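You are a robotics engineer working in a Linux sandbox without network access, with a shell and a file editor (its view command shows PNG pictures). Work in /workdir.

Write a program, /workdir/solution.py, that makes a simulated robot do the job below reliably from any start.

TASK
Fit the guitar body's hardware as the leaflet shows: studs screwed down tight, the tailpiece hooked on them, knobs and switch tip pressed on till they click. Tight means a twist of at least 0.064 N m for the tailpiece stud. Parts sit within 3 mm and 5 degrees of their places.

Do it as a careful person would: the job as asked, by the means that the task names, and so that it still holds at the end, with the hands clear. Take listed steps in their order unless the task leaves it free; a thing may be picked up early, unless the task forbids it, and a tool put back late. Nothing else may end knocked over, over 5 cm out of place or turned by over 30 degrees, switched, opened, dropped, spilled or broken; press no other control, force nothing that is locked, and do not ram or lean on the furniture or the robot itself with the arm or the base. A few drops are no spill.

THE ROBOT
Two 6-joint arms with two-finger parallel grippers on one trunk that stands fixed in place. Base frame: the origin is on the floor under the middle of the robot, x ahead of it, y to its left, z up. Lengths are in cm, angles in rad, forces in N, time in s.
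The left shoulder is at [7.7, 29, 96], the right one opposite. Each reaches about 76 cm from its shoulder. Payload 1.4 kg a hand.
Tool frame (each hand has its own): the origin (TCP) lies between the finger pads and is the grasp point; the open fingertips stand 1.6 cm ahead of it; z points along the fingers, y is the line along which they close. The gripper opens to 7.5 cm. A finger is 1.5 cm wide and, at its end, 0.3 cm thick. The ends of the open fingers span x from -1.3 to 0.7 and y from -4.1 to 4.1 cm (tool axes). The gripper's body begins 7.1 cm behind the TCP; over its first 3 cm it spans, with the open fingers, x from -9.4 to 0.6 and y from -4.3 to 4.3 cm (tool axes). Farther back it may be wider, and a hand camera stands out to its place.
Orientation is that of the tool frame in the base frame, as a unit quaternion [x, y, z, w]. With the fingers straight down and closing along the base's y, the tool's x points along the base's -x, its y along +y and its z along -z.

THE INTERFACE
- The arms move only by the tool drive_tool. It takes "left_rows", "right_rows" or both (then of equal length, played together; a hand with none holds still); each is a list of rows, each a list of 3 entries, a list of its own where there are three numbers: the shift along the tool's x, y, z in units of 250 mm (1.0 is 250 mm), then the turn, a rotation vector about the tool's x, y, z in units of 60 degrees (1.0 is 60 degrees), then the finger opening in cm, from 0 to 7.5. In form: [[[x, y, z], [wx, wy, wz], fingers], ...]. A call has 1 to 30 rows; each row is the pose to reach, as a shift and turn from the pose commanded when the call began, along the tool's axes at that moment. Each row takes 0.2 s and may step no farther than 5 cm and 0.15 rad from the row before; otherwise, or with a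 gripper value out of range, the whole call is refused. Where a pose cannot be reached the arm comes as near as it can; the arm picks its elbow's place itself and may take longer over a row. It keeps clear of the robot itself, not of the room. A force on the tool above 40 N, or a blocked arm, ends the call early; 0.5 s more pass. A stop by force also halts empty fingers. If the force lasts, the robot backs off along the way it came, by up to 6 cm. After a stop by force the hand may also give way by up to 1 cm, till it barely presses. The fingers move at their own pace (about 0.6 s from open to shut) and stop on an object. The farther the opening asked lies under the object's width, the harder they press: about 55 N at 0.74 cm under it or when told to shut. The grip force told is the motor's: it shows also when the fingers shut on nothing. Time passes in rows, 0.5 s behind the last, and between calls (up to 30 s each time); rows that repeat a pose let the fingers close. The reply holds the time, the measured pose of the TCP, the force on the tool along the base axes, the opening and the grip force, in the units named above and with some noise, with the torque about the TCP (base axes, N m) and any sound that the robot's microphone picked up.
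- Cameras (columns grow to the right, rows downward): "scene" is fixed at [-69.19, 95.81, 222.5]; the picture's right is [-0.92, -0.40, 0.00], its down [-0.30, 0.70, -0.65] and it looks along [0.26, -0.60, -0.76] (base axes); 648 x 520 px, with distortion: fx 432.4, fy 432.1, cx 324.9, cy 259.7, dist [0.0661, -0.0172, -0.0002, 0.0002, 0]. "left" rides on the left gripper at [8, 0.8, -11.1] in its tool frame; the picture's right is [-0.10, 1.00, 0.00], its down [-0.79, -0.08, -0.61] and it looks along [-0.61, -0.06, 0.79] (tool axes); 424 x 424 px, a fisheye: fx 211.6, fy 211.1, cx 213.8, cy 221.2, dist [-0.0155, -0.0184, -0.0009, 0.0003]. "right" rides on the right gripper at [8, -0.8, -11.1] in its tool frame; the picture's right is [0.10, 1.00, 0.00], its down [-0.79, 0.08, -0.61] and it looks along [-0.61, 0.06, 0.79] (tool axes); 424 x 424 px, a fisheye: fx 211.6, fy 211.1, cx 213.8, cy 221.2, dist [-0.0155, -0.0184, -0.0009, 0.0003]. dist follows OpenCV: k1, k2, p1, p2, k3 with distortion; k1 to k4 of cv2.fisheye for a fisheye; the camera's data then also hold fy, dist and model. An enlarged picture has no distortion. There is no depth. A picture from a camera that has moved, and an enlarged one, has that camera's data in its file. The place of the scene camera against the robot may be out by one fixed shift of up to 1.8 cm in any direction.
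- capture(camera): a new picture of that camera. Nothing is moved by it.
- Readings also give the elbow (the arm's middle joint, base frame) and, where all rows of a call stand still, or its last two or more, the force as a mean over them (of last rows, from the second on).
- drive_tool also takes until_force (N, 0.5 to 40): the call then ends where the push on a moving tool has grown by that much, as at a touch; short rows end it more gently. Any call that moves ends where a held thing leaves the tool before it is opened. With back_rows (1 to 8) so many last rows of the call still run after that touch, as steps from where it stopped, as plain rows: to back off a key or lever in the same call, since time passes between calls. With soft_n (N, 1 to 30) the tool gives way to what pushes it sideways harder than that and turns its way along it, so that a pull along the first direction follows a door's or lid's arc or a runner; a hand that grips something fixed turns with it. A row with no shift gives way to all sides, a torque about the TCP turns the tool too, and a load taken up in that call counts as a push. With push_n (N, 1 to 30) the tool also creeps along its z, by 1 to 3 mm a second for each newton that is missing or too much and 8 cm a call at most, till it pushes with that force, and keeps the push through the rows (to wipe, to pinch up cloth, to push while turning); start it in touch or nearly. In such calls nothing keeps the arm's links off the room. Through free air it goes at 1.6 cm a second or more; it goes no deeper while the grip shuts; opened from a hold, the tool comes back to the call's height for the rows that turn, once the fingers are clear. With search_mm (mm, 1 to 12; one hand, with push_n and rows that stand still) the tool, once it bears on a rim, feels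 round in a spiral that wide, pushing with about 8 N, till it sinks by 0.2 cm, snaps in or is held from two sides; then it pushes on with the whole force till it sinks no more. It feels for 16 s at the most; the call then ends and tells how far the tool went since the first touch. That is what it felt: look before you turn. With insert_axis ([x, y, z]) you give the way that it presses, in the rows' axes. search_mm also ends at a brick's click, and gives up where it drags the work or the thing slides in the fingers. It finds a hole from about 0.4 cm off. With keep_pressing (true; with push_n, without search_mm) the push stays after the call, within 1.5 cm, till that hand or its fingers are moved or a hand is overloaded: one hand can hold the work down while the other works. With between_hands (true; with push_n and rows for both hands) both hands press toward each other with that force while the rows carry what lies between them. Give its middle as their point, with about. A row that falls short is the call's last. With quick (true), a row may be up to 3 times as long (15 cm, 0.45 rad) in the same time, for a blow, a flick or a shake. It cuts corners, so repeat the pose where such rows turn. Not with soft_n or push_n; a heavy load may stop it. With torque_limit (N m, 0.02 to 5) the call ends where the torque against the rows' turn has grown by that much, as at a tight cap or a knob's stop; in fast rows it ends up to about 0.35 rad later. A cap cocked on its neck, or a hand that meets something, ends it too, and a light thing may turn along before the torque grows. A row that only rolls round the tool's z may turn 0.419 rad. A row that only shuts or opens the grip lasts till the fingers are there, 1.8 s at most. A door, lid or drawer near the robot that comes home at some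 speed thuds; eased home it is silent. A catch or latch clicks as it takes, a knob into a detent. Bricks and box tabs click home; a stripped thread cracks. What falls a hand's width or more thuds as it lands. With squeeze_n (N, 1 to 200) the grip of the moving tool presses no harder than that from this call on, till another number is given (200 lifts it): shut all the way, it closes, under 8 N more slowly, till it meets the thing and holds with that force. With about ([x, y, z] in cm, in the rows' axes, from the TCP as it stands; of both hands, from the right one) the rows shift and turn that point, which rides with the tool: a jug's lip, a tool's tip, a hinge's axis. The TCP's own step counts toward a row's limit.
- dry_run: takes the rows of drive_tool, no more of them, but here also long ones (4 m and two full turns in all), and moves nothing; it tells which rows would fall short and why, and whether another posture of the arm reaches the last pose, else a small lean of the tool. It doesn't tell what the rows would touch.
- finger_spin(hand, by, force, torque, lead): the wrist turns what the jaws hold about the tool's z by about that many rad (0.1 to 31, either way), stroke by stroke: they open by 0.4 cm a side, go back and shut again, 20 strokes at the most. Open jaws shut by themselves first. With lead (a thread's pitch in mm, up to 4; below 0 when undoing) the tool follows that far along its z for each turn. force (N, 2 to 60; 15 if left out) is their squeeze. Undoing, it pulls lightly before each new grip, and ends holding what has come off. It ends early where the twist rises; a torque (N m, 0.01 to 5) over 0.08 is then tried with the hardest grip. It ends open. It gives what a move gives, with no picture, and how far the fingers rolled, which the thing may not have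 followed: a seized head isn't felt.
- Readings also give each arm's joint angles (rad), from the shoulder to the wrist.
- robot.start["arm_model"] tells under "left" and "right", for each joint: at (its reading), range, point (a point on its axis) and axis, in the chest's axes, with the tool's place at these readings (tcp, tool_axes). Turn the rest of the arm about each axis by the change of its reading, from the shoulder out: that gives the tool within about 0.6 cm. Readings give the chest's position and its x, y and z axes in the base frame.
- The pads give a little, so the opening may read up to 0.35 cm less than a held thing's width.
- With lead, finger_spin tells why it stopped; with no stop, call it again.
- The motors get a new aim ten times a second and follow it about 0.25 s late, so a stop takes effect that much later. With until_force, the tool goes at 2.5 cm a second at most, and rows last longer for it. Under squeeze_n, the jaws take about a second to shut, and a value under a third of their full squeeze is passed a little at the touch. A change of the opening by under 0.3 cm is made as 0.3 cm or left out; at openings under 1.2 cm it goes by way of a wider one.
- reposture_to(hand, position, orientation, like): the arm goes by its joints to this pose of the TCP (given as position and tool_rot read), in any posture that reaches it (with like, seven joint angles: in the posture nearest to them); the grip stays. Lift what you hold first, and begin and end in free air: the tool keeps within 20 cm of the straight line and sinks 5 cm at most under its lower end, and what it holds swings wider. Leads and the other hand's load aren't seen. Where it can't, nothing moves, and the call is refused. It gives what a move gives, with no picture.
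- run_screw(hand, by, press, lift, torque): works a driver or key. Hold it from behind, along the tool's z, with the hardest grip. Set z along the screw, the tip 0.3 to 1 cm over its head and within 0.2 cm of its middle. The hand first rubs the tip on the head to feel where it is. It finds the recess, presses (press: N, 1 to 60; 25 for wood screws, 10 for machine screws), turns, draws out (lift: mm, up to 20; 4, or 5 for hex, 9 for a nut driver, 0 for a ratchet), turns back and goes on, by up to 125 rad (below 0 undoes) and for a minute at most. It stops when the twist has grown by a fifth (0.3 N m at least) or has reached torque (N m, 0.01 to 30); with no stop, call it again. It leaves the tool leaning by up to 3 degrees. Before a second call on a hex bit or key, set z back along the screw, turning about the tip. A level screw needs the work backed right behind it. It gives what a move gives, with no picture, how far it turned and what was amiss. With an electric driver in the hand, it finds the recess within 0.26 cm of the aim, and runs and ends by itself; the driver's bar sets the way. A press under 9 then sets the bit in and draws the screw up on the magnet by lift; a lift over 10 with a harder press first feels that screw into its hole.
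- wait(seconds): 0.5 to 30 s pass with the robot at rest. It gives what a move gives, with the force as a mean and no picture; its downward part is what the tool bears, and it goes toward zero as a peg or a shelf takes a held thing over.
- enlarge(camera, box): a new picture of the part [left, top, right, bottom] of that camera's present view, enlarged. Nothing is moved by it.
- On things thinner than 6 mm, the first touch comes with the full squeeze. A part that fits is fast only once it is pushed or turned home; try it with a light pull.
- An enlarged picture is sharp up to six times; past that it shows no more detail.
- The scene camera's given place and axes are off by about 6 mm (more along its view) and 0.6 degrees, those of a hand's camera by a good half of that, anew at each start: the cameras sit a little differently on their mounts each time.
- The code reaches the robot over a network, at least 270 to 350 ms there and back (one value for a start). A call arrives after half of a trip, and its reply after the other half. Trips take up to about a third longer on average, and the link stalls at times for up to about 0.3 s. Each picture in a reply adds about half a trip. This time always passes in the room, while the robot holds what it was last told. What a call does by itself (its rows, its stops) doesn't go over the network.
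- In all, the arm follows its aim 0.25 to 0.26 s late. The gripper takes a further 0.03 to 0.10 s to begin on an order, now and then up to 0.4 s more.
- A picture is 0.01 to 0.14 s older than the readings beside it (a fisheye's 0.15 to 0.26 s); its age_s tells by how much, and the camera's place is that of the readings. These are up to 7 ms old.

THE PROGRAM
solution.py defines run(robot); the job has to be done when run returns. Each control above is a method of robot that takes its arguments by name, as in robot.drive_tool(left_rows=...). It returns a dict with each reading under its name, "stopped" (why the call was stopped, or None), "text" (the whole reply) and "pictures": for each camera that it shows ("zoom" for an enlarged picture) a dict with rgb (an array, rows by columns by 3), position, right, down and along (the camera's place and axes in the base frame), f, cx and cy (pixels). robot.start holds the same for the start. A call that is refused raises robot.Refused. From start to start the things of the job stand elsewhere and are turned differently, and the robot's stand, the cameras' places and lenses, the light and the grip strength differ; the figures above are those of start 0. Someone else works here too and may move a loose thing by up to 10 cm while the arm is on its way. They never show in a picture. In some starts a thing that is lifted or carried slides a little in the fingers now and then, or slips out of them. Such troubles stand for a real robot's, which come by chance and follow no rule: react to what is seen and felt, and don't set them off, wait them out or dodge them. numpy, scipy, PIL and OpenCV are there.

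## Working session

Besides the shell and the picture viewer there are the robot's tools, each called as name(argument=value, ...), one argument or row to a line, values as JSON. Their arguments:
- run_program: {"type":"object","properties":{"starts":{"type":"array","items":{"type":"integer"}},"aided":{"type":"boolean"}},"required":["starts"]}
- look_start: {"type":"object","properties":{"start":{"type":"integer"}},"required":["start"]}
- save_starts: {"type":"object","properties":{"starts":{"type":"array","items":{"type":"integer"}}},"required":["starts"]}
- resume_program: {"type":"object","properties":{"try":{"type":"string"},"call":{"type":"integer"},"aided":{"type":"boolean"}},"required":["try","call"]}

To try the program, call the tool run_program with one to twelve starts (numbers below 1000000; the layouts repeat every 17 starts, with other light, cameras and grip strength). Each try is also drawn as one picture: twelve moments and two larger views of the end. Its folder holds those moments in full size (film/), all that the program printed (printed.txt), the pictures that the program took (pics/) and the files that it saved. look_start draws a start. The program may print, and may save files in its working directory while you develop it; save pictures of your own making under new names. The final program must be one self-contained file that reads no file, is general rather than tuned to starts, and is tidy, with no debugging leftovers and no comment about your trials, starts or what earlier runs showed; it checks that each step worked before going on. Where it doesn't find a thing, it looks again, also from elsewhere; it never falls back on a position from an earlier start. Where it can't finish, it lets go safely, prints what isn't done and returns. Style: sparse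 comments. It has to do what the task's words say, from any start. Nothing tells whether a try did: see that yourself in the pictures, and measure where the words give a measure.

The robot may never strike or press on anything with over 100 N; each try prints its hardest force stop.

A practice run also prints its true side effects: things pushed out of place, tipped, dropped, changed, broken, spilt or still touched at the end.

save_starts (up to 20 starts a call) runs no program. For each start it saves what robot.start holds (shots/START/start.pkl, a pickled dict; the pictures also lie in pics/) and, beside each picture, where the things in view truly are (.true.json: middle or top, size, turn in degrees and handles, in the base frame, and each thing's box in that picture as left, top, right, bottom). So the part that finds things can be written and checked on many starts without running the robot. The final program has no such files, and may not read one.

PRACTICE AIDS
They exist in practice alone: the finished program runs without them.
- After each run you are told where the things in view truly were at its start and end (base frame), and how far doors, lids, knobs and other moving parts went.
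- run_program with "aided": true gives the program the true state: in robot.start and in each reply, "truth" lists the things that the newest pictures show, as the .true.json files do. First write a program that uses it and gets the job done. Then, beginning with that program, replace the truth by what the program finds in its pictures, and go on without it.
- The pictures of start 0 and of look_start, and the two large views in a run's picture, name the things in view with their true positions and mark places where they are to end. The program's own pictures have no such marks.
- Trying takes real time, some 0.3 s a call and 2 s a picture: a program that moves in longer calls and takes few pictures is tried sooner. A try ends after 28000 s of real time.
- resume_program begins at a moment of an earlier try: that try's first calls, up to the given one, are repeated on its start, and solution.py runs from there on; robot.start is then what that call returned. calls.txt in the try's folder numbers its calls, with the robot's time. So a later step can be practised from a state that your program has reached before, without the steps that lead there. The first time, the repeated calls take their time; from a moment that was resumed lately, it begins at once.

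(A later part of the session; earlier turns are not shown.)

```bash
cd /workdir; cat src/j_bench.py src/k_find.py
```

```text
class Bench:
    """Both arms, what they know of the bench, and how they get about over it."""

    def __init__(self, robot):
        self.robot, self.body, self.things = robot, Body(), []
        self.ground = Relief.bare(self.body)
        self.left, self.right = self.arms = [Arm(robot, side, pose([-42, 0, -78.4])) for side in ('left', 'right')]
        self.busy, self.blind = self.left, 0

    def other(self, arm):
        return self.right if arm is self.left else self.left

    def relief(self, but=None):
        solids = [shape.points + np.r_[at, 0] for at, shape in self.body.fittings]
        for thing in self.things:
            if thing is not but and not thing.arm:
                shape = thing.part.shape
                solids += [apply(thing.T, solid.points) for solid in getattr(shape, 'solids', [shape])]
        return self.ground.plus(solids)

    def strain(self, arm, poses, opening, relief, load=0):
        """How awkward each tool pose is for an arm: infinite where the arm can't safely take it."""
        H, points = poses.reshape(-1, 4, 4), Fingers(0).points()
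        opening, sides = np.broadcast_to(opening, poses.shape[:-2]).ravel(), (Fingers(1).points() - points)[:, 1:2]
        cost, q, down = np.full(len(H), np.inf), np.zeros((len(H), 6)), H[:, 2, 2] < -0.5
        q[down] = arm.cal.postures(H[down])
        room = np.minimum(arm.chain.room(q[down]), arm.chain.room(arm.cal.postures(raised(H[down], 2.5))) + 0.02)
        cost[down] = 2 * pinch(room, 0.06, 0.3)
        back = norm(points - 1.7 * Z, axis=1)
        tips = back < 5.5
        for i in np.array_split(np.flatnonzero(cost < np.inf), 1 + len(H) // 4000):
            P, camera = placed(H[i], points) + sides * (opening[i, None] * H[i, :3, 1])[:, None], H[i] @ arm.mount
            cost[i] += 9 * pinch(arm.chain.apart(q[i], Fingers(4).points()[::3]), 1.3, 5)
            if load:
                cost[i] += 5 * pinch(arm.chain.apart(arm.chain.bearing(q[i], load), Fingers(4).points()[::3]), 0, 3)
            cost[i] += 2 * pinch((relief.clearance(P[:, ~tips], 0.7) / back[~tips]).min(1, initial=1), 0.03, 0.12)
            for within, price in ((0.1, np.inf), (0.2, 1.5), (0.4, 1), (0.7, 0.5)):
                cost[i] += np.where(relief.clearance(P[:, tips], within).min(1, initial=1) < 0.02, price, 0)
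            C = unit(placed(inv(camera), self.body.rim[::6]))
            seen = (C[..., 2] > 0.62) & (C[..., 1] < 0.55 * abs(C[..., 0]) - 0.1)
            cost[i] += 1.5 * pinch(seen.mean(1), 0, 0.3)
        return cost.reshape(poses.shape[:-2])

    def travel(self, arm, T, margin=1.5):
        """Moves by the joints, lifted as far as it takes to pass over everything."""
        if arm.adrift:
            arm.anchor()
        goal, points = arm.cal.posture(T), Fingers(arm.width).points()
        if arm.held:
            points = np.vstack([points, apply(arm.held.G, arm.held.part.shape.points)])
        relief = self.relief().cluttered(max(T[:3, 3], arm.tool[:3, 3], key=lambda p: p[0]))
        n = int(max(norm(T[:3, 3] - arm.tool[:3, 3]) / 3, abs(goal - arm.q).max() / 0.1)) + 2
        path = np.linspace(arm.q, goal, n)
        poses = np.array([arm.cal.predict(q, 0)[0] for q in path])
        lift = np.clip(margin - relief.clearance(placed(poses, points), 1.2).min(1), 0, 10)
        lift = np.maximum(lift, np.maximum(np.r_[lift[1:], 0], np.r_[0, lift[:-1]]))
        lift = np.minimum(np.maximum.accumulate(lift), np.maximum.accumulate(lift[::-1])[::-1])
        up, down = np.arange(0, lift[0] - 0.3, 2.5), np.arange(0, lift[-1] - 0.3, 2.5)[::-1]
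        i = np.r_[np.zeros(len(up), int), np.arange(n), np.full(len(down), n - 1)]
        shift = np.outer(np.r_[up, lift, down], Z)
        low, high = arm.chain.range.T
        for _ in range(4):
            way = path[i] + arm.cal.postures(pose(shift) @ poses[i]) - arm.cal.postures(poses[i])
            way = np.clip(way, low + [0.03, 0.03, 0.35, 0.03, 0.03, 0.03], high - 0.03)
            shift[:, 0] += np.maximum(3.3 - arm.chain.apart(way, points), 0)
        arm.follow(np.vstack([way[1:-1], goal]))

    def park(self, arm):
        q = arm.chain.postures(pose([25, 50 if arm is self.left else -50, 98], DOWN))
        if abs(q - arm.q).max() > 0.1:
            self.travel(arm, arm.cal.predict(q, 0)[0], 4)

    def use(self, arm):
        """Clears the way for an arm and, the first time, lets it find its bearings."""
        self.busy = arm
        self.park(self.other(arm))
        if not arm.cal.sightings:
            self.calibrate(arm)

    def viewpoint(self, arm, point, distance, radius, avoid=()):
        """An easy pose that has the surroundings of a point in clear view, from another side than some eyes."""
        R = facing(*combinations(range(-180, 180, 15), range(-48, 31, 6), (-20, 0, 20)))
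        relief, options = self.relief().cluttered(point), []
        around = apply(inv(arm.cal.stand), point + ring(radius, 0, 6)[:, 0])
        for price, back, off, aside in ((0, 1, 10, 0), (1, 1, 0, 25), (1, 1, 0, -25), (1.5, 1.35, 10, 0),
                                        (2, 1.35, 0, 25), (2, 1.35, 0, -25), (3.5, 1.8, 10, 0)):
            if all(cost > price + 3 for cost, _ in options):
                rays = R @ turn(Y, -off) @ turn(X, aside) @ Z
                eyes = point - back * distance * rays
                H = pose(eyes - R @ arm.mount[:3, 3], R)
                cost = price + self.strain(arm, raised(H, -1), arm.width, relief) + 4 * (1 + rays[:, 2])
                cost += 0.5 * abs(R[:, 2, 1]) + 0.1 * norm(arm.cal.postures(H) - arm.q, axis=1)
                cost += sum(4 * relief.hides(point + up * Z + 0 * rays, eyes) for up in (0.1, 0.5))
                sights = np.linspace(around, apply(inv(arm.cal.stand), eyes)[:, None], 16)[2:]
                cost += 15 * (arm.chain.off_robot(sights).min(0) < 0.8).mean(1)
                cost += sum(4 * pinch(angle(-rays, eye - point), 0, 35) for eye in avoid)
                options.append((cost.min(), H[cost.argmin()]))
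        cost, H = min(options, key=lambda o: o[0])
        if cost == np.inf:
            raise Trouble('a spot is out of sight')
        return H

    def view(self, arm, *targets):
        """The whole view and close-ups of (point, span), with their poses put right by the body."""
        shots = [arm.picture()] + [arm.picture(point, span) for point, span in targets]
        self.sight(arm, shots)
        return shots

    def sight(self, arm, shots):
        """Corrects the arm's calibration, and the pictures' poses, by the body's edges in them."""
        tool, doubt = arm.tool, arm.cal.doubt(arm.q, arm.way)
        corners = np.vstack([lever(np.array([x, y, 0]) - tool[:3, 3])[:2] for x in (-9, 9) for y in (-12, 12)])
        reach = 2.5 * np.sqrt(np.diag(corners @ doubt @ corners.T).max())
        masked, T = copy.deepcopy(shots), np.eye(4)
        for shot in masked:
            for thing in self.things:
                shot.block(thing.points)
        if reach > 0.9:
            reaches = np.geomspace(min(reach, 4), 0.4, 5)
            T = Fit(Skyline(self.body), T, masked[:1], doubt, reaches, tool[:3, 3], Shot.teal).T
        reaches = np.geomspace(np.clip(reach, 0.3, 0.7), 0.08, 4)
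        fit = Fit(self.body, T, masked, doubt, reaches, tool[:3, 3], mean=np.eye(4))
        note('sight', arm, fit, masked)
        if fit.support < 0.35:
            self.blind += len(fit.hits) > 100
            return False
        arm.cal.learn(arm.q, arm.way, inv(fit.T) @ tool, fit.info)
        self.blind = 0
        for shot in shots:
            shot.T = arm.camera
        return True

    def find_body(self, arm):
        side = 1 if arm is self.left else -1
        for x, y in ((37, 9), (31, 4), (43, 18), (26, -2), (30, 20)):
            q = arm.chain.postures(pose([x, y * side, 96], facing(5 - 40 * side, -4)))
            arm.follow(np.linspace(arm.q, q, 2 + int(abs(q - arm.q).max() / 0.08))[1:])
            shot = arm.picture()
            share, T = body_in(shot, self.body)
            if share > 0.3:
                arm.cal.restart(inv(T) @ arm.cal.base)
                if not self.other(arm).cal.sightings:
                    self.other(arm).cal.restart(arm.cal.base)
                shot.T = arm.camera
                if self.sight(arm, [shot]):
                    return
        raise Trouble('the body is not in sight')

    def find_fingers(self, arm):
        """Finds where the camera truly sits on the hand."""
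        tool = arm.tool
        shots = [arm.picture(apply(tool, [0, side * 3.9, 0.3]), 4.2, fingers=False) for side in (-1, 1)]
        fit = Fit(Fingers(arm.width), tool, shots, [0.5, 0.3, 0.6] + [0.005] * 3, np.geomspace(0.7, 0.03, 8),
                  arm.camera[:3, 3], lambda shot: -100 * np.log(shot.rgb[..., 1] + 10))
        note('fingers', arm, fit, shots)
        if fit.support > 0.5:
            arm.mount = inv(fit.T) @ tool @ arm.mount
            arm.cal.sightings = [(q, way, T @ inv(tool) @ fit.T, W) for q, way, T, W in arm.cal.sightings]
            arm.cal.learn(*arm.cal.sightings[-1])
        return fit.support > 0.5

    def calibrate(self, arm):
        if not arm.held:
            arm.jaws(7.5)
        self.find_body(arm)
        side, found = 1 if arm is self.left else -1, bool(arm.held)
        for p, yaw, tilt in (([-4, 2, 9], -40, -12), ([-6, 6 * side, 5], -70, -20), ([-3, 5 * side, 6], 10, -35),
                             ([-9, 4 * side, 5], -20, 10), ([-8, 8 * side, 6], 30, -25)):
            H = pose(p, facing(yaw * side, tilt))
            q = arm.cal.postures(H)
            if arm.chain.room(q) > 0.1 and arm.chain.apart(q, Fingers(7.5).points()) > 4:
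                self.travel(arm, H, 3)
                self.view(arm)
                found = found or self.find_fingers(arm)

    def reorient(self, arm):
        """Finds the body anew after it has been shifted; what lies beside it has stayed behind."""
        self.travel(arm, raised(arm.tool, 5))
        q, before = arm.q, arm.tool
        for each in self.arms:
            each.cal.restart(each.cal.base)
        self.calibrate(arm)
        for thing in self.things:
            if not thing.arm and thing.centre[2] < -1:
                thing.T = arm.cal.predict(q, 0)[0] @ inv(before) @ thing.T


# ---------------------------------------------------------------- finding the parts

SPOTS = np.array([(x, y * side, z) for spots, z in ((((-11, 27), (5, 30), (20, 27)), TABLE),
                                                   (((-9, 41), (10, 41), (18, 11), (-16, 12)), TABLE), (((0, 8),), 0))
                  for side in (1, -1) for x, y in spots])


def leans(T):
    return 12 < angle(T[:3, 2], Z) < 75


def looseness(T, shift, degrees, rise=0.03):
    """How far a resting part may be from its pose T; heights are known best on the body."""
    lean = 5 if leans(T) else 1
    return spread(np.eye(4), [shift, shift, rise if T[2, 3] > -0.5 else max(rise, 0.12), lean, lean, degrees])


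def looks_like(part, T, shot):
    """Tells the small parts apart by their shades, taken against what lies round them."""
    hull = cv2.convexHull(np.round(shot.project(apply(T, part.shape.points))).astype(np.int32))
    mask = cv2.fillConvexPoly(np.zeros(shot.seen.shape, np.uint8), hull, 1)
    n = 2 * int(0.15 * shot.scale(part.centre(T))) + 1
    masks = [cv2.erode(mask, np.ones((n, n)))] + [cv2.dilate(mask, np.ones((k, k))) for k in (n, 4 * n)]
    inner, near, far = [m * shot.seen > 0.5 for m in masks]
    if min(inner.sum(), (far & ~near).sum()) < 8:
        return False
    light = np.log(shot.rgb.mean(2) + 20)
    dark, bright = np.percentile(light[inner], [12, 88]) - np.median(light[far & ~near])
    span = bright - dark
    return {STUD: span > 0.4 and dark < -0.2, KNOB: dark < -0.35, TIP: dark > -0.2 and span < 0.45}[part]


def lacks_poles(part, T, shot):
    """Whether a close-up belies a pickup, by showing no row of screws along its top."""
    if part is not PICKUP or shot.k is not None:
        return False
    u = shot.project(apply(T, grid([-3.1, -1.2], [3.05, 1.25], 0.1, part.size[2])))
    colour, seen = np.log(30 + sample(shot.rgb, u)), sample(shot.seen, u) > 0.5
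    rough = norm(colour[6:] - colour[1:-5], axis=2) * seen[6:] * seen[1:-5]
    rough = rough.reshape(7, 8, 5, 5).mean((1, 3)) + 0.012
    return np.median(rough[:, 2] / np.maximum(rough[:, 0], rough[:, 4])) < 1.8


class Finder(Bench):
    def __init__(self, robot):
        super().__init__(robot)
        self.eyes, self.duds, self.lost = {}, [], 0

    def floor(self):
        """The surfaces that a part can rest on."""
        return self.ground.plus([thing.points for thing in self.things if thing.part in BOARDS])

    def refit(self, part, T, shots, prior, relief, reach=0.4):
        """Fits a part to pictures, with little trust in the distance that a small one's size suggests."""
        ray = np.r_[part.centre(T) - shots[0].eye, 0, 0, 0]
        prior = prior - (0.8 if part in LARGE else 0.975) * np.outer(ray, ray) / (ray @ inv(prior) @ ray)
        return Fit(Among(part.shape, T, relief), T, shots, prior, np.geomspace(reach, 0.05, 5), part.centre(T))

    def matches(self, part, shot, point, radius, count=4, but=None):
        """Resting poses of a part that would show near a point in a picture, the best fitting first."""
        floor, relief, guesses, found = self.floor(), self.relief(but), [], []
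        railed = part in (TAILPIECE, BRIDGE)
        for z in (TABLE,) if part in BOARDS else (TABLE, TABLE + KNOB_BOARD.brow, TABLE + PARTS_BOARD.brow, 0):
            for top in (z, RAILS) if railed and z == TABLE + PARTS_BOARD.brow else (z,):
                spot = shot.on_level(shot.project(point), top + part.brow) - part.brow * Z
                if (abs(floor.at(grid(spot - radius - 0.5, spot + radius + 0.5, 0.4, 0)) - z) < 0.25).any():
                    guesses += likely_poses(part, shot, spot, radius, count)
        for T in guesses:
            centre, z = part.centre(T), part.floor(T)
            under = floor.at(centre, 0.3)
            if abs(under - z) < 0.3:
                T = pose((shot.eye - centre) * (under - z) / (shot.eye - centre)[2]) @ T
            fit = self.refit(part, T, [shot], looseness(T, 0.3, 8), relief)
            points = apply(fit.T, (part.shape.points - part.middle) * [0.8, 0.8, 1] + part.middle)
            sunk = (floor.at(points) - points[:, 2]).max() > 0.3
            if leans(T):
                afloat = floor.at(centre, 1.5) < z + 0.3
            elif railed and abs(under - TABLE - PARTS_BOARD.brow) < 0.1:
                afloat = abs(z - RAILS) > 0.1
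            else:
                afloat = z > under + 0.3
            taken = any(norm(part.centre(fit.T)[:2] - at) < 0.5 for at, _ in self.body.fittings)
            score = fit.all_round(shot) / part.contrast - 0.15 * sunk - 0.1 * afloat - 0.3 * taken
            if score > 0.2:
                score -= 0.17 * (part in SMALL and not looks_like(part, fit.T, shot))
                found.append((score - 0.25 * lacks_poles(part, fit.T, shot), fit.T))
        return sorted(found, key=lambda f: -f[0]) or [(0, np.eye(4))]

    def missing(self, part):
        return max(part.count - sum(thing.part is part and thing.score > 0.5 for thing in self.things), 0)

    def known(self, point):
        return (any(thing.near(point, 0.6) for thing in self.things if thing.part not in BOARDS)
                or any(norm(point[:2] - at) < 1.3 for at, _ in self.body.fittings))

    def nearer(self, point):
        return min(self.arms, key=lambda arm: norm((arm.cal.shoulder - point)[:2]) - 12 * (arm is self.busy))

    def leads(self, shot, spot):
        """Points of a whole view that are worth a close-up, with the parts that may lie there."""
        floor, levels = self.floor(), np.arange(0, TABLE - 0.1, -0.2)[:, None]
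        for part in filter(self.missing, LARGE):
            for score, T in self.matches(part, shot, spot, 13, 3):
                if score > 0.36:
                    yield part.centre(T), (part,)
        for score, point in specks(shot, spot, 14, 14) if any(map(self.missing, SMALL)) else ():
            line = shot.eye + (point - shot.eye) * (levels + 0.6 - shot.eye[2]) / (point - shot.eye)[2]
            point = line[np.argmax(floor.at(line) > levels[:, 0] - 0.1)]
            on_bench = -21.5 < point[0] < (32 if abs(point[1]) > 23 else 23) and -50 < point[1] < 38.6 + self.lost
            if score > 0.095 and on_bench and (point[2] < 0 or self.lost):
                yield point, SMALL

    def scan(self, spot):
        """Looks over the bench round a spot, from a new side if it has been seen before."""
        arm, eyes = self.nearer(spot), self.eyes.setdefault(tuple(spot), [])
        self.use(arm)
        self.travel(arm, self.viewpoint(arm, spot, 27, 7, eyes[-2:]))
        shot = self.view(arm)[0]
        eyes.append(shot.eye)
        for part in BOARDS:
            old = [thing for thing in self.things if thing.part is part]
            score, T = self.matches(part, shot, spot, 13, 4, *old)[0]
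            if score > max([0.55] + [thing.score for thing in old]):
                self.things = [thing for thing in self.things if thing not in old] + [Thing(part, T, score)]
        for point, parts in self.leads(shot, spot):
            if self.known(point) or sum(norm(point - p) < 1 for p in self.duds) >= len(eyes):
                continue
            close = arm.picture(point, 2.5 + 1.1 * max(part.shape.span for part in parts))
            found = [(*self.matches(part, close, point, 1.4)[0], part) for part in parts]
            score, T, part = max(found, key=lambda m: m[0])
            note('lead', self, close, point, part, score, T)
            if score > 0.43 and not self.known(part.centre(T)):
                self.things.append(Thing(part, part.nearest(T, np.eye(4)), score))
            else:
                self.duds.append(point)

    def survey(self):
        """Looks over both sides of the bench, and farther round as long as parts are missing."""
        for spot in SPOTS[:6]:
            with suppress(Trouble):
                self.scan(spot)
        unseen = list(range(6, len(SPOTS) - 2))
        while unseen and any(map(self.missing, LARGE + SMALL)):
            kin = [t.centre for t in self.things if t.part.count > 1 and self.missing(t.part)]
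            kin = kin or [self.busy.tool[:3, 3]]
            i = min(unseen, key=lambda i: norm(SPOTS[i] - kin, axis=1).min() + 30 * (SPOTS[i, 1] * kin[0][1] < 0))
            unseen.remove(i)
            with suppress(Trouble):
                self.scan(SPOTS[i])

    def prune(self):
        """Drops sightings that are clearly poorer than as many others of their kind as the job has."""
        self.things = [thing for thing in self.things if thing.part.count >
                       sum(t.part is thing.part and t.score > thing.score + 0.1 for t in self.things)]

    def doubt(self, thing):
        """Drops the least certain sighting that hems a thing in; if it is a real part, it is sought again later."""
        near = [t for t in self.things
                if t is not thing and t.part not in BOARDS and t.score < 1 and t.near(thing.centre, 6)]
        if near:
            self.things.remove(min(near, key=lambda t: t.score))

    def find(self, part, near):
        """A loose part of a kind; if none is known, it is sought all over the bench, first near a point."""
        self.prune()
        order = norm(SPOTS - near, axis=1)
        for _ in range(2 * len(SPOTS)):
            loose = [thing for thing in self.things if thing.part is part and not thing.fitted]
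            if loose:
                return min(loose, key=lambda t: t.centre[0] + 60 * t.failures - 100 * min(t.score, 0.55)
                           - 100 * t.near(near, 1))
            spot = SPOTS[order.argmin()]
            order[order.argmin()] += 45
            with suppress(Trouble):
                self.scan(spot)
        raise Hopeless('no %s is to be seen' % part.name)

    def glance(self, thing):
        """The likeliest pose of a resting thing in a close view from a new side, with its score."""
        arm, part = self.nearer(thing.centre), thing.part
        self.use(arm)
        self.travel(arm, self.viewpoint(arm, thing.centre, 12 + part.shape.span * 0.6, 1, thing.eyes[-2:]))
        whole, close = self.view(arm, (thing.centre, 3 + 1.1 * part.shape.span))
        for board in self.things:
            if board.part in BOARDS and board.near(thing.centre, 5):
                fit = self.refit(board.part, board.T, [whole], looseness(board.T, 0.3, 1), self.relief(board), 0.8)
                board.T = fit.T if fit.support > 0.55 else board.T
        fit = self.refit(part, thing.T, [close], spread(np.eye(4), [0.3, 0.3, 0.2, 6, 6, 8]), self.relief(thing), 0.6)
        discount = 0.08 + 0.12 * (part is TIP) + 0.25 * lacks_poles(part, fit.T, close)
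        stayed = fit.all_round(close) / part.contrast - discount, fit.T
        score, T = max(self.matches(part, close, thing.centre, 1.8, 7, thing)[0], stayed, key=lambda m: m[0])
        note('locate', self, thing, close, score, T)
        return score, T

    def locate(self, thing):
        """Looks at a resting thing until its pose is plain, and forgets it if it is not there."""
        score, T = self.glance(thing)
        for least in (0, 0.3):
            if least <= score < 0.5:
                thing.eyes.append(self.busy.camera[:3, 3])
                score, T = max((score, T), self.glance(thing), key=lambda m: m[0])
        if score < 0.36:
            self.forget(thing)
        thing.T, thing.score = thing.part.nearest(T, thing.T), max(score, thing.score)

    def forget(self, thing):
        self.lost, self.duds = 8, []
        self.things.remove(thing)
        raise Trouble('the %s is gone' % thing.part.name)
```

```bash
cd /workdir; cat src/h_parts.py src/l_plan.py src/g_sight.py src/i_relief.py
```

```text
# ---------------------------------------------------------------- the parts
# A part's frame has its origin in the middle of the end that goes down, and z up as fitted.

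def tailpiece_shape():
    section = [(-0.85, 0), (0.85, 0), (0.85, 0.8), (0.36, 1.35), (-0.42, 1.35), (-0.85, 0.8)]
    ears = [block([side * x0, y0, 0.2], [side * x1, y1, 0.68]) for side in (-1, 1)
            for x0, x1, y0, y1 in ((3.28, 5.06, 0.29, 0.84), (3.28, 3.64, -0.84, 0.29), (4.56, 5.06, -0.84, 0.29))]
    creases = np.vstack([stroke([-3.28, y, z], [3.28, y, z], Z, 0.4) for y, z in section[3:5]])
    return Group(Placed(Prism(section, -3.28, 3.28), frame([Y, Z, X])), *ears, marks=creases)


def bridge_shape():
    holes = [shifted(ring(0.215, 0.87, 12), [x, 0]) for x in POSTS[:, 0]]
    return Group(Prism(rounded(8.77, 1.35, 0.674), 0, 0.87, 0.2), block([-2.95, -0.2, 0.87], [2.95, 0.2, 1.15], 9),
                 marks=np.vstack(holes + [loop(rounded(6.1, 1.0, 0), 0.87, 0.3)]))


class Part:
    """A kind of part, of which the job has `count`.

    It rests at some tilts, each with a step of the headings to try; its plainest edges then lie at about
    the height `brow`. It is taken at the height `waist`, and may be set down at the tilts `lays`.
    """

    def __init__(self, name, count, shape, brow, rests, period=360, waist=0.0, squeeze=30, lays=(0,), contrast=1.0):
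        self.name, self.count, self.shape, self.brow, self.contrast = name, count, shape, brow, contrast
        self.waist, self.squeeze, self.lays, self.round = waist, squeeze, lays, isinstance(shape, Lathe)
        self.middle, self.size = (shape.points.min(0) + shape.points.max(0)) / 2, np.ptp(shape.points, axis=0)
        self.rests = [turn(Z, np.arange(0, period, step)) @ turn(Y, tilt) for tilt, step in rests]
        self.spins = pose(R=turn(Z, np.arange(0, 360, 15 if self.round else period)))

    def resting(self, R, spot):
        """The pose with the middle over a spot of a level surface."""
        lowest = ((self.shape.points - self.middle) @ R[..., 2, :, None]).min(-2)
        return pose(spot - lowest * Z - R @ self.middle, R)

    def nearest(self, T, like):
        """The pose that looks the same as T and is turned most like another."""
        if self.round:
            return pose(T[:3, 3], swing(like[:3, 2], T[:3, 2]) @ like[:3, :3])
        return max(T @ self.spins, key=lambda U: U[:3, 0] @ like[:3, 0])

    def centre(self, T):
        return apply(T, self.middle)

    def floor(self, T):
        return apply(T, self.shape.points)[:, 2].min()


PICKUP = Part('pickup', 2, Prism(rounded(8.64, 3.53, 0.65, 3), 0, 2.23, 0.25), 2.23, [(0, 5)], 180, 1.85, 25)
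STUD = Part('stud', 2, Lathe([(0.29, 0), (0.385, 0.1), (0.385, 1.04), (0.648, 1.04), (0.648, 1.175), (0.38, 1.175),
                              (0.38, 1.86), (0.648, 1.86), (0.648, 2.175), (0.605, 2.22)],
                             [(0.29, 0), (0.648, 1.04), (0.648, 1.175), (0.648, 1.86), (0.648, 2.175), (0.605, 2.22)],
                             0.08),
            0.7, [(90, 10), (0, 360), (180, 360)], waist=1.6, lays=(90,), contrast=0.79)
TAILPIECE = Part('tailpiece', 1, tailpiece_shape(), 0.8, [(0, 4)], waist=0.5)
BRIDGE = Part('bridge', 1, bridge_shape(), 0.87, [(0, 4)], 180, waist=0.5)
KNOB = Part('knob', 3, Lathe([(1.25, 0), (1.185, 1.42), (1.055, 1.58)],
                             [(0.31, 0), (1.25, 0), (1.185, 1.42), (1.055, 1.58), (0.86, 1.585)]),
            1.4, [(0, 360), (180, 360), (92, 15), (37, 20)], waist=1.05, squeeze=35, lays=(0, 92, 180))
TIP = Part('switch tip', 1, Lathe([(0.363, 0), (0.484, 1.22), (0.444, 1.566), (0.2, 1.772)],
                                  [(0.363, 0), (0.191, 0), (0.444, 1.566), (0.2, 1.772)], 0.06),
           0.45, [(84.5, 10), (96.5, 10), (0, 360)], waist=1.22, squeeze=25, lays=(84.5, 0))
KNOB_BOARD = Part('knob board', 1, Prism(rounded(12.5, 12.5, 0), 0, 1.03, 0.6), 1.03, [(0, 3)], 90)
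PARTS_BOARD = Part('parts board', 1, Prism(rounded(27, 13, 0), 0, 1.58, 0.8), 1.58, [(0, 2)], 180)
BOARDS, LARGE, SMALL = (KNOB_BOARD, PARTS_BOARD), (PICKUP, TAILPIECE, BRIDGE), (STUD, KNOB, TIP)


def peaks(score, apart, count):
    """The cells of the highest summits of a map."""
    top = np.argwhere(score >= cv2.dilate(score, np.ones((2 * int(apart) + 1,) * 2)))
    return top[np.argsort(-score[tuple(top.T)])[:count]]


def edge_maps(colour, seen):
    """How plain an edge each pixel shows, for eight directions of its normal."""
    gx, gy = np.gradient(colour / 0.07, axis=(0, 1))
    a = np.arange(8) * np.pi / 8
    plain = np.array([np.minimum(norm(gx * c + gy * s, axis=2), 1) for c, s in zip(np.cos(a), np.sin(a))])
    maps = (plain - 0.6 * np.roll(plain, 4, 0)) * seen + 0.25 * (1 - seen)
    return [cv2.dilate(m.astype(np.float32), np.ones((2, 2))) for m in maps]


def likely_poses(part, shot, spot, radius, count):
    """Slides the part's outline over the picture near a spot of a surface; gives the best poses of each tilt."""
    px, z = min(np.clip(45 / part.shape.span, 3.5, 18), 1.1 * shot.scale(spot)), spot[2] + part.brow
    slide, half = int(radius * px), int(0.75 * part.shape.span * px) + 2
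    maps = edge_maps(*shot.plan(grid(spot - (slide + half) / px, spot + (slide + half + 0.5) / px, 1 / px, z)))
    best = []
    for rests in part.rests:
        found, kept = [], []
        for T in part.resting(rests, spot):
            samples = carried(T, part.shape.edges(apply(inv(T), shot.eye)))
            rays = np.array([samples[:, 0], samples[:, 0] + 0.01 * samples[:, 1]]) - shot.eye
            here, ahead = (shot.eye + rays * (z - shot.eye[2]) / rays[..., 2:] - spot)[..., :2] * px
            bins = np.round(np.arctan2(*((ahead - here) * [1, -1]).T) * 8 / np.pi).astype(int) % 8
            cells = np.unique(np.c_[np.clip(np.round(here + half + 0.5), 0, 2 * half).astype(int), bins], axis=0)
            score = sum(maps[k][i:i + 2 * slide + 1, j:j + 2 * slide + 1] for i, j, k in cells) / len(cells)
            found += [(score[i, j], pose([(i - slide) / px, (j - slide) / px, 0]) @ T)
                      for i, j in peaks(score, px, 1 + int(radius / 4))]
        for _, T in sorted(found, key=lambda f: -f[0]):
            if len(kept) < count and all(norm(gap(T, U) * [1, 1, 1, 4, 4, 4]) > 1 for U in kept):
                kept.append(T)
        best += kept
    return best


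def specks(shot, spot, radius, count):
    """Places that stand out from their surroundings in every direction, with how much they do."""
    P = grid(spot - radius - 2, spot + radius + 2, 0.12, spot[2] + 0.6)
    colour, seen = shot.plan(P)
    light = colour.mean(2)
    channels = np.dstack([light, -light, 2 * (colour[..., :2].mean(2) - colour[..., 2])])
    ends = np.round(15 + 15 * ring(1, 0, 24)[:, 0, :2]).astype(int).tolist()
    bars = [cv2.line(np.zeros((31, 31), np.uint8), ends[k], ends[k + 12], 1) for k in range(12)]
    rest = channels - np.max([cv2.morphologyEx(channels, cv2.MORPH_OPEN, bar & bar[::-1, ::-1]) for bar in bars], 0)
    score = cv2.GaussianBlur(np.clip(rest.max(2) - 0.02, 0, 0.3) * seen, (0, 0), 3.5)
    score = score * (norm(P - spot, axis=2) < radius)
    return [(score[i, j], P[i, j]) for i, j in peaks(score, 10, count) if seen[i, j] > 0.5]


# ---------------------------------------------------------------- choosing holds

CLICKS = {KNOB: 31, TIP: 25}    # the hardest push (N) to snap a part on


def hand(point, R, depth):
    """Tool poses that have the pads on a point and the fingertips depth cm under it."""
    up = R[..., 2, 0]
    offset = R[..., 0] * np.interp(up, [-0.42, 0.42], [0.65, -0.75])[..., None] + 1.7 * R[..., 2]
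    offset[..., 2] = 1.7 * R[..., 2, 2] + np.minimum(0.65 * up, -0.75 * up) + depth
    return pose(point - offset, R)


def holds(part, T, skews=range(0, 360, 15), rolls=(-20, -10, 0, 10, 20), spares=(1.8, 0.7), shifts=(0,), steepest=-51):
    """Ways to take a resting part: the tool's poses in the part's frame, the openings, the risks,
    and which holds are sound enough to fit the part with."""
    lying = part.round and abs(T[2, 2]) < 0.97
    skew, tilt, roll, spare, shift = combinations(skews, range(steepest, 46, 3), rolls, spares, shifts)
    off = abs((skew + 90) % 180 - 90) * (lying or not part.round)
    ends = lying & (off > 50)
    point = np.where(ends[:, None], part.centre(T), apply(T, part.waist * Z))
    yaw, depth = heading(T[:3, 2 if lying else 0]) + skew, np.minimum(0.55, point[:, 2] - part.floor(T) - 0.12)
    point = point + shift[:, None] * level(yaw)
    K = inv(T) @ hand(point, facing(yaw, tilt, roll), np.where(shift, 0.3, depth))
    P = placed(inv(K), part.shape.all_edges(50 * Z)[::2, 0])
    opening = 2 * np.where(abs(P[..., 0]) < 1.7, abs(P[..., 1]), 0).max(1) + spare
    risk = np.where(ends, 1.5 + (90 - off) / 10, off / 10) + (roll / 11) ** 2 + 0.7 * (spare < 1)
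    risk += ((tilt + 10) / 55) ** 2
    keep = (opening < 7.5) & (lying | (off < 35)) & ~(ends & (abs(shift) > 0.4))
    keep &= (shift == 0) | part.shape.inside(apply(inv(T), point + 0.1 * np.sign(shift)[:, None] * level(yaw)))
    return K[keep], opening[keep], (risk + 3 * abs(shift))[keep], ((off == 0) & (roll == 0) & (shift == 0))[keep]


def shunning(H, failed):
    """A cost for tool poses that are like some that have failed."""
    return sum(3 * pinch(np.hypot(angle(H[:, :3, 0], U[:3, 0]), 10 * norm(H[:, :3, 3] - U[:3, 3], axis=1)), 0, 45)
               for U in failed)


class Plan:
    """The easiest way to bring a thing to its goal, with rests on the body's top where one hold won't do."""

    def __init__(self, bench, thing, goal):
        self.bench, self.thing, self.part, self.relief = bench, thing, thing.part, bench.relief(thing)
        self.goals = goal @ (np.eye(4)[None] if self.part is BRIDGE else self.part.spins)
        self.rests = None

    def level(self, K):
        """Spins holds about a round part's axis, so that they come from above when it lies."""
        down = np.cross(K[:, :3, 1], Z)
        down *= np.sign((down * K[:, :3, 2]).sum(1))[:, None]
        down = np.where(norm(down, axis=1)[:, None] > 0.2, down, K[:, :3, 2])
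        return pose(R=turn(Z, -heading(down.T))) @ K if self.part.round else K

    def finish(self, arm, K):
        """The cost of each hold at each pose of the goal. The tip's lean shows only if it is held from above."""
        H = self.goals @ K[:, None]
        slant = 1 + H[..., 2, 2]
        cost = self.bench.strain(arm, H, self.part.size[1] + 0.9, self.relief, CLICKS.get(self.part, 0))
        cost += (7 if self.part is KNOB else 4) * slant
        return np.where((self.part is TIP) & (slant > 0.03), np.inf, cost)

    def set_down(self, arm, K):
        """The cost of each hold at each rest, with what follows from there."""
        if self.rests is None:
            self.weigh_rests()
        H = self.rests @ self.level(K)[:, None]
        drop = np.maximum(0.08 - (H[..., 2, :3] @ Fingers(2).points().T).min(-1) - H[..., 2, 3], 0)
        cost = self.bench.strain(arm, raised(H, drop), self.part.size[1] + 1.8, self.relief)
        return cost + self.later[arm] + 3 * drop

    def weigh_rests(self):
        part, bench = self.part, self.bench
        spots = grid([-14, -14], [15, 20], 3.5, 0).reshape(-1, 3)
        spots = spots[(bench.body.flat(spots) > 2.6) & (self.relief.at(spots, 2.4) < 0.05)]
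        R = turn(Z, np.arange(0, 360, 20)) @ turn(Y, np.array(part.lays))[:, None, None]
        rests = part.resting(R, spots[:, None])
        P = placed(rests, part.shape.points)
        room = np.where((bench.body.flat(P) > 0.6).all(-1) & (self.relief.at(P, 0.7) < 0.05).all(-1), 0, np.inf)
        room += pinch(bench.body.flat(spots), 2, 4.5)[:, None]
        found = [holds(part, T, (0,) if part.round and abs(T[2, 2]) > 0.97 else (0, 180), (0,), (1.8,))
                 for T in rests[:, 0, 0]]
        K = self.level(np.concatenate([f[0] for f in found]))
        risk = np.concatenate([np.where(np.arange(len(found)) == k, f[2][:, None], np.inf)
                               for k, f in enumerate(found)])
        there = [bench.strain(arm, rests @ K[:, None, None, None], part.size[1] + 1.8, self.relief)
                 for arm in bench.arms]
        direct = [self.finish(arm, K).min(1) for arm in bench.arms]
        later = np.full((2,) + room.shape, np.inf)
        for _ in range(3):
            onward = np.minimum(direct, (there + later[:, None]).min((2, 3, 4)))
            value = (there + (onward[..., None] + risk)[..., None, None]).min(1)
            if part.round:
                value = np.where(abs(rests[..., 2, 2]) > 0.97, value.min(-1, keepdims=True), value)
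            later = 2.5 + room + np.minimum(value, value[::-1] + 1)
        rank = later.min(0).argsort(1).argsort(1)
        best = np.argsort(later.min(0) + 0.4 * rank, axis=None)[:450]
        self.rests, self.later = rests.reshape(-1, 4, 4)[best], dict(zip(bench.arms, later.reshape(2, -1)[:, best]))

    def options(self, arm, **kinds):
        K, opening, risk, sound = holds(self.part, self.thing.T, **kinds)
        H, relief = self.thing.T @ K, self.bench.relief(self.thing).cluttered(self.thing.centre)
        cost = risk + self.bench.strain(arm, H, opening, relief) + 0.5 * (arm is not self.bench.busy)
        cost += shunning(H, self.thing.shunned)
        order = np.argsort(cost)[:(cost < np.inf).sum()]
        onward, i = np.full(len(K), np.inf), order[sound[order]]
        onward[i] = self.finish(arm, K[i]).min(1)
        if len(order) and (cost + onward).min() > cost.min() + 3.5:
            i = np.r_[order[:30], i[:400:5]]
            onward[i] = np.minimum(onward[i], self.set_down(arm, K[i]).min(1))
        return [(cost[i] + onward[i], arm, K[i], opening[i], sound[i]) for i in order if onward[i] < np.inf]

    def pick(self):
        """The least cost, with its arm, hold and opening, and whether that hold is sound."""
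        options = [o for arm in self.bench.arms for o in self.options(arm)]
        if all(o[0] > 9 for o in options):
            shifts = np.array([-3.5, -2.7, -1.8, -1, 0, 1, 1.8, 2.7]) * (0.3 if self.part.round else 0.6)
            options += [o for arm in self.bench.arms
                        for o in self.options(arm, rolls=(-8, 0, 8), shifts=shifts, steepest=-54)]
        note('pick', self, *min(options, key=lambda o: o[0], default=(np.inf,) * 5))
        return min(options, key=lambda o: o[0], default=(np.inf,) * 5)

    def place(self):
        """Where to put the held thing next, and whether that is its goal."""
        thing, K = self.thing, inv(self.thing.G)[None]
        direct = self.finish(thing.arm, K)[0] + (0 if thing.sound else np.inf)
        if direct.min() > 3.5:
            cost = self.set_down(thing.arm, K)[0]
            if cost.min() < direct.min():
                return self.rests[cost.argmin()] @ self.level(K)[0] @ thing.G, False
        if direct.min() == np.inf:
            thing.shunned.append(thing.taken)
            return thing.taken @ thing.G, False
        return self.goals[direct.argmin()], True
# ---------------------------------------------------------------- finding the body

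class Skyline:
    def __init__(self, body):
        self.edges = body.outline


def body_in(shot, body):
    """Where the body's plan best covers the teal of a picture, and how much of it does."""
    P = grid(shot.eye[:2] - 60, shot.eye[:2] + 60, 0.6, 0)
    u = shot.project(P)
    dull = sample(shot.rgb, u).min(-1) < 215
    votes = (np.where(sample(shot.teal(), u) > 28, 1, -0.6 * dull) * shot.shows(P)).astype(np.float32)
    local, best = grid([-24, -24], [24.1, 24.1], 0.6, 0), (0, None)
    for yaw in range(-180, 180, 5):
        inside = body.covers(local @ turn(Z, yaw)).astype(np.float32)
        plan = 2 * inside - cv2.dilate(inside, np.ones((9, 9)))
        score = cv2.matchTemplate(votes, plan, cv2.TM_CCORR) / inside.sum()
        i, j = np.unravel_index(score.argmax(), score.shape)
        if score[i, j] > best[0]:
            best = score[i, j], pose(P[i + 40, j + 40], turn(Z, yaw))
    return best


# ---------------------------------------------------------------- room to move

class Thing:
    """A part somewhere on the bench, or in a hand that holds it at the pose G."""

    def __init__(self, part, T, score=0):
        self.part, self.score, self.arm, self.fitted = part, score, None, False
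        self.G, self.taken, self.width, self.sound, self.T = None, None, 0, False, T
        self.clicked, self.failures, self.eyes, self.shunned, self.twists = False, 0, [], [], []

    @property
    def T(self):
        return self.arm.tool @ self.G if self.arm else self.place

    @T.setter
    def T(self, T):
        self.place = T
        if self.arm:
            self.G = inv(self.arm.tool) @ T

    @property
    def centre(self):
        return self.part.centre(self.T)

    @property
    def points(self):
        return apply(self.T, self.part.shape.points)

    def near(self, point, margin):
        return norm(np.maximum(abs(apply(inv(self.T), point) - self.part.middle) - self.part.size / 2, 0)) < margin


class Relief:
    """A height map of the bench. The leaflet rises behind it, and other work may lie at its ends."""

    LOW, STEP = np.array([-40, -64]), 0.1

    def __init__(self, height, free=np.zeros(3)):
        self.height, self.free, self.maps = height, free, {}

    @classmethod
    def bare(cls, body):
        P = grid(cls.LOW, -cls.LOW, cls.STEP, 0)
        height = np.where(body.covers(P), 0, np.where((abs(P[..., :2]) < [16, 20]).all(-1), MAT, TABLE))
        return cls(height.astype(np.float32))

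    def plus(self, solids):
        other = Relief(self.height.copy(), self.free)
        for points in solids:
            for z in np.unique(np.ceil(points[:, 2] * 10 - 0.2) / 10):
                hull = cv2.convexHull(self.cell(points[points[:, 2] > z - 0.081])[:, ::-1].astype(np.int32))
                x, y, w, h = cv2.boundingRect(hull)
                part = other.height[y:y + h, x:x + w]
                mask = cv2.fillConvexPoly(np.zeros((h, w), np.uint8), hull - [x, y], 1) > 0
                part[mask] = np.maximum(part[mask], z)
        return other

    def cluttered(self, free):
        """With the unknown at the bench's ends, and the leaflet as near as it can be, given a free spot."""
        clutter = np.ones(self.height.shape, np.uint8)
        clutter[:, self.cell(np.array([0, -40]))[1]:self.cell(np.array([0, 42]))[1]] = 0
        cv2.circle(clutter, self.cell(free)[::-1].tolist(), round(6 / self.STEP), 0, -1)
        return Relief(np.where(clutter, np.maximum(self.height, TABLE + 3), self.height), free)

    def cell(self, P):
        return np.clip(np.round((P[..., :2] - self.LOW) / self.STEP).astype(int), 0, np.array(self.height.shape) - 1)

    def at(self, P, within=0):
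        """The greatest height within some cm of each point."""
        if within not in self.maps:
            n = 2 * round(within / self.STEP) + 1
            self.maps[within] = cv2.dilate(self.height, cv2.getStructuringElement(cv2.MORPH_ELLIPSE, (n, n)))
        i = self.cell(P)
        return self.maps[within][i[..., 0], i[..., 1]]

    def clearance(self, P, within):
        x, y = self.free[:2]
        foot = np.where(P[..., 1] * np.sign(y) > abs(y) - 5, max(18, x + 3.5), 18)
        leaflet = np.minimum(TABLE + 1.8 * (P[..., 0] + within - foot), 23)
        return P[..., 2] - np.maximum(self.at(P, within), leaflet)

    def hides(self, P, eye):
        points = P[..., None, :] + unit(eye - P)[..., None, :] * np.geomspace(0.1, 7, 14)[:, None]
        return (self.at(points) > points[..., 2] + 0.08).any(-1)


class Among:
    """A shape at about the pose T, without the edges that its surroundings hide."""

    def __init__(self, shape, T, relief):
        self.shape, self.T, self.relief = shape, T, relief

    def edges(self, eye):
        samples = self.shape.edges(eye)
        return samples[~self.relief.hides(apply(self.T, samples[:, 0]), apply(self.T, eye))]


def pinch(value, least, enough):
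    """A cost that is infinite under the least value, one at it and nothing from enough on."""
    return np.where(value < least, np.inf, np.clip((enough - value) / (enough - least), 0, 1) ** 2)


def facing(yaw, tilt, roll=0):
    """With a tilt below zero the fingers point along the heading yaw, above zero against it."""
    return turn(Z, yaw) @ turn(X, roll) @ turn(Y, tilt) @ DOWN


def spread(T, deviations):
    """A covariance in outer axes from deviations (cm, degrees) along the axes of a pose."""
    R = np.kron(np.eye(2), T[:3, :3])
    return R @ np.diag(np.r_[deviations[:3], np.radians(deviations[3:])] ** 2) @ R.T
```

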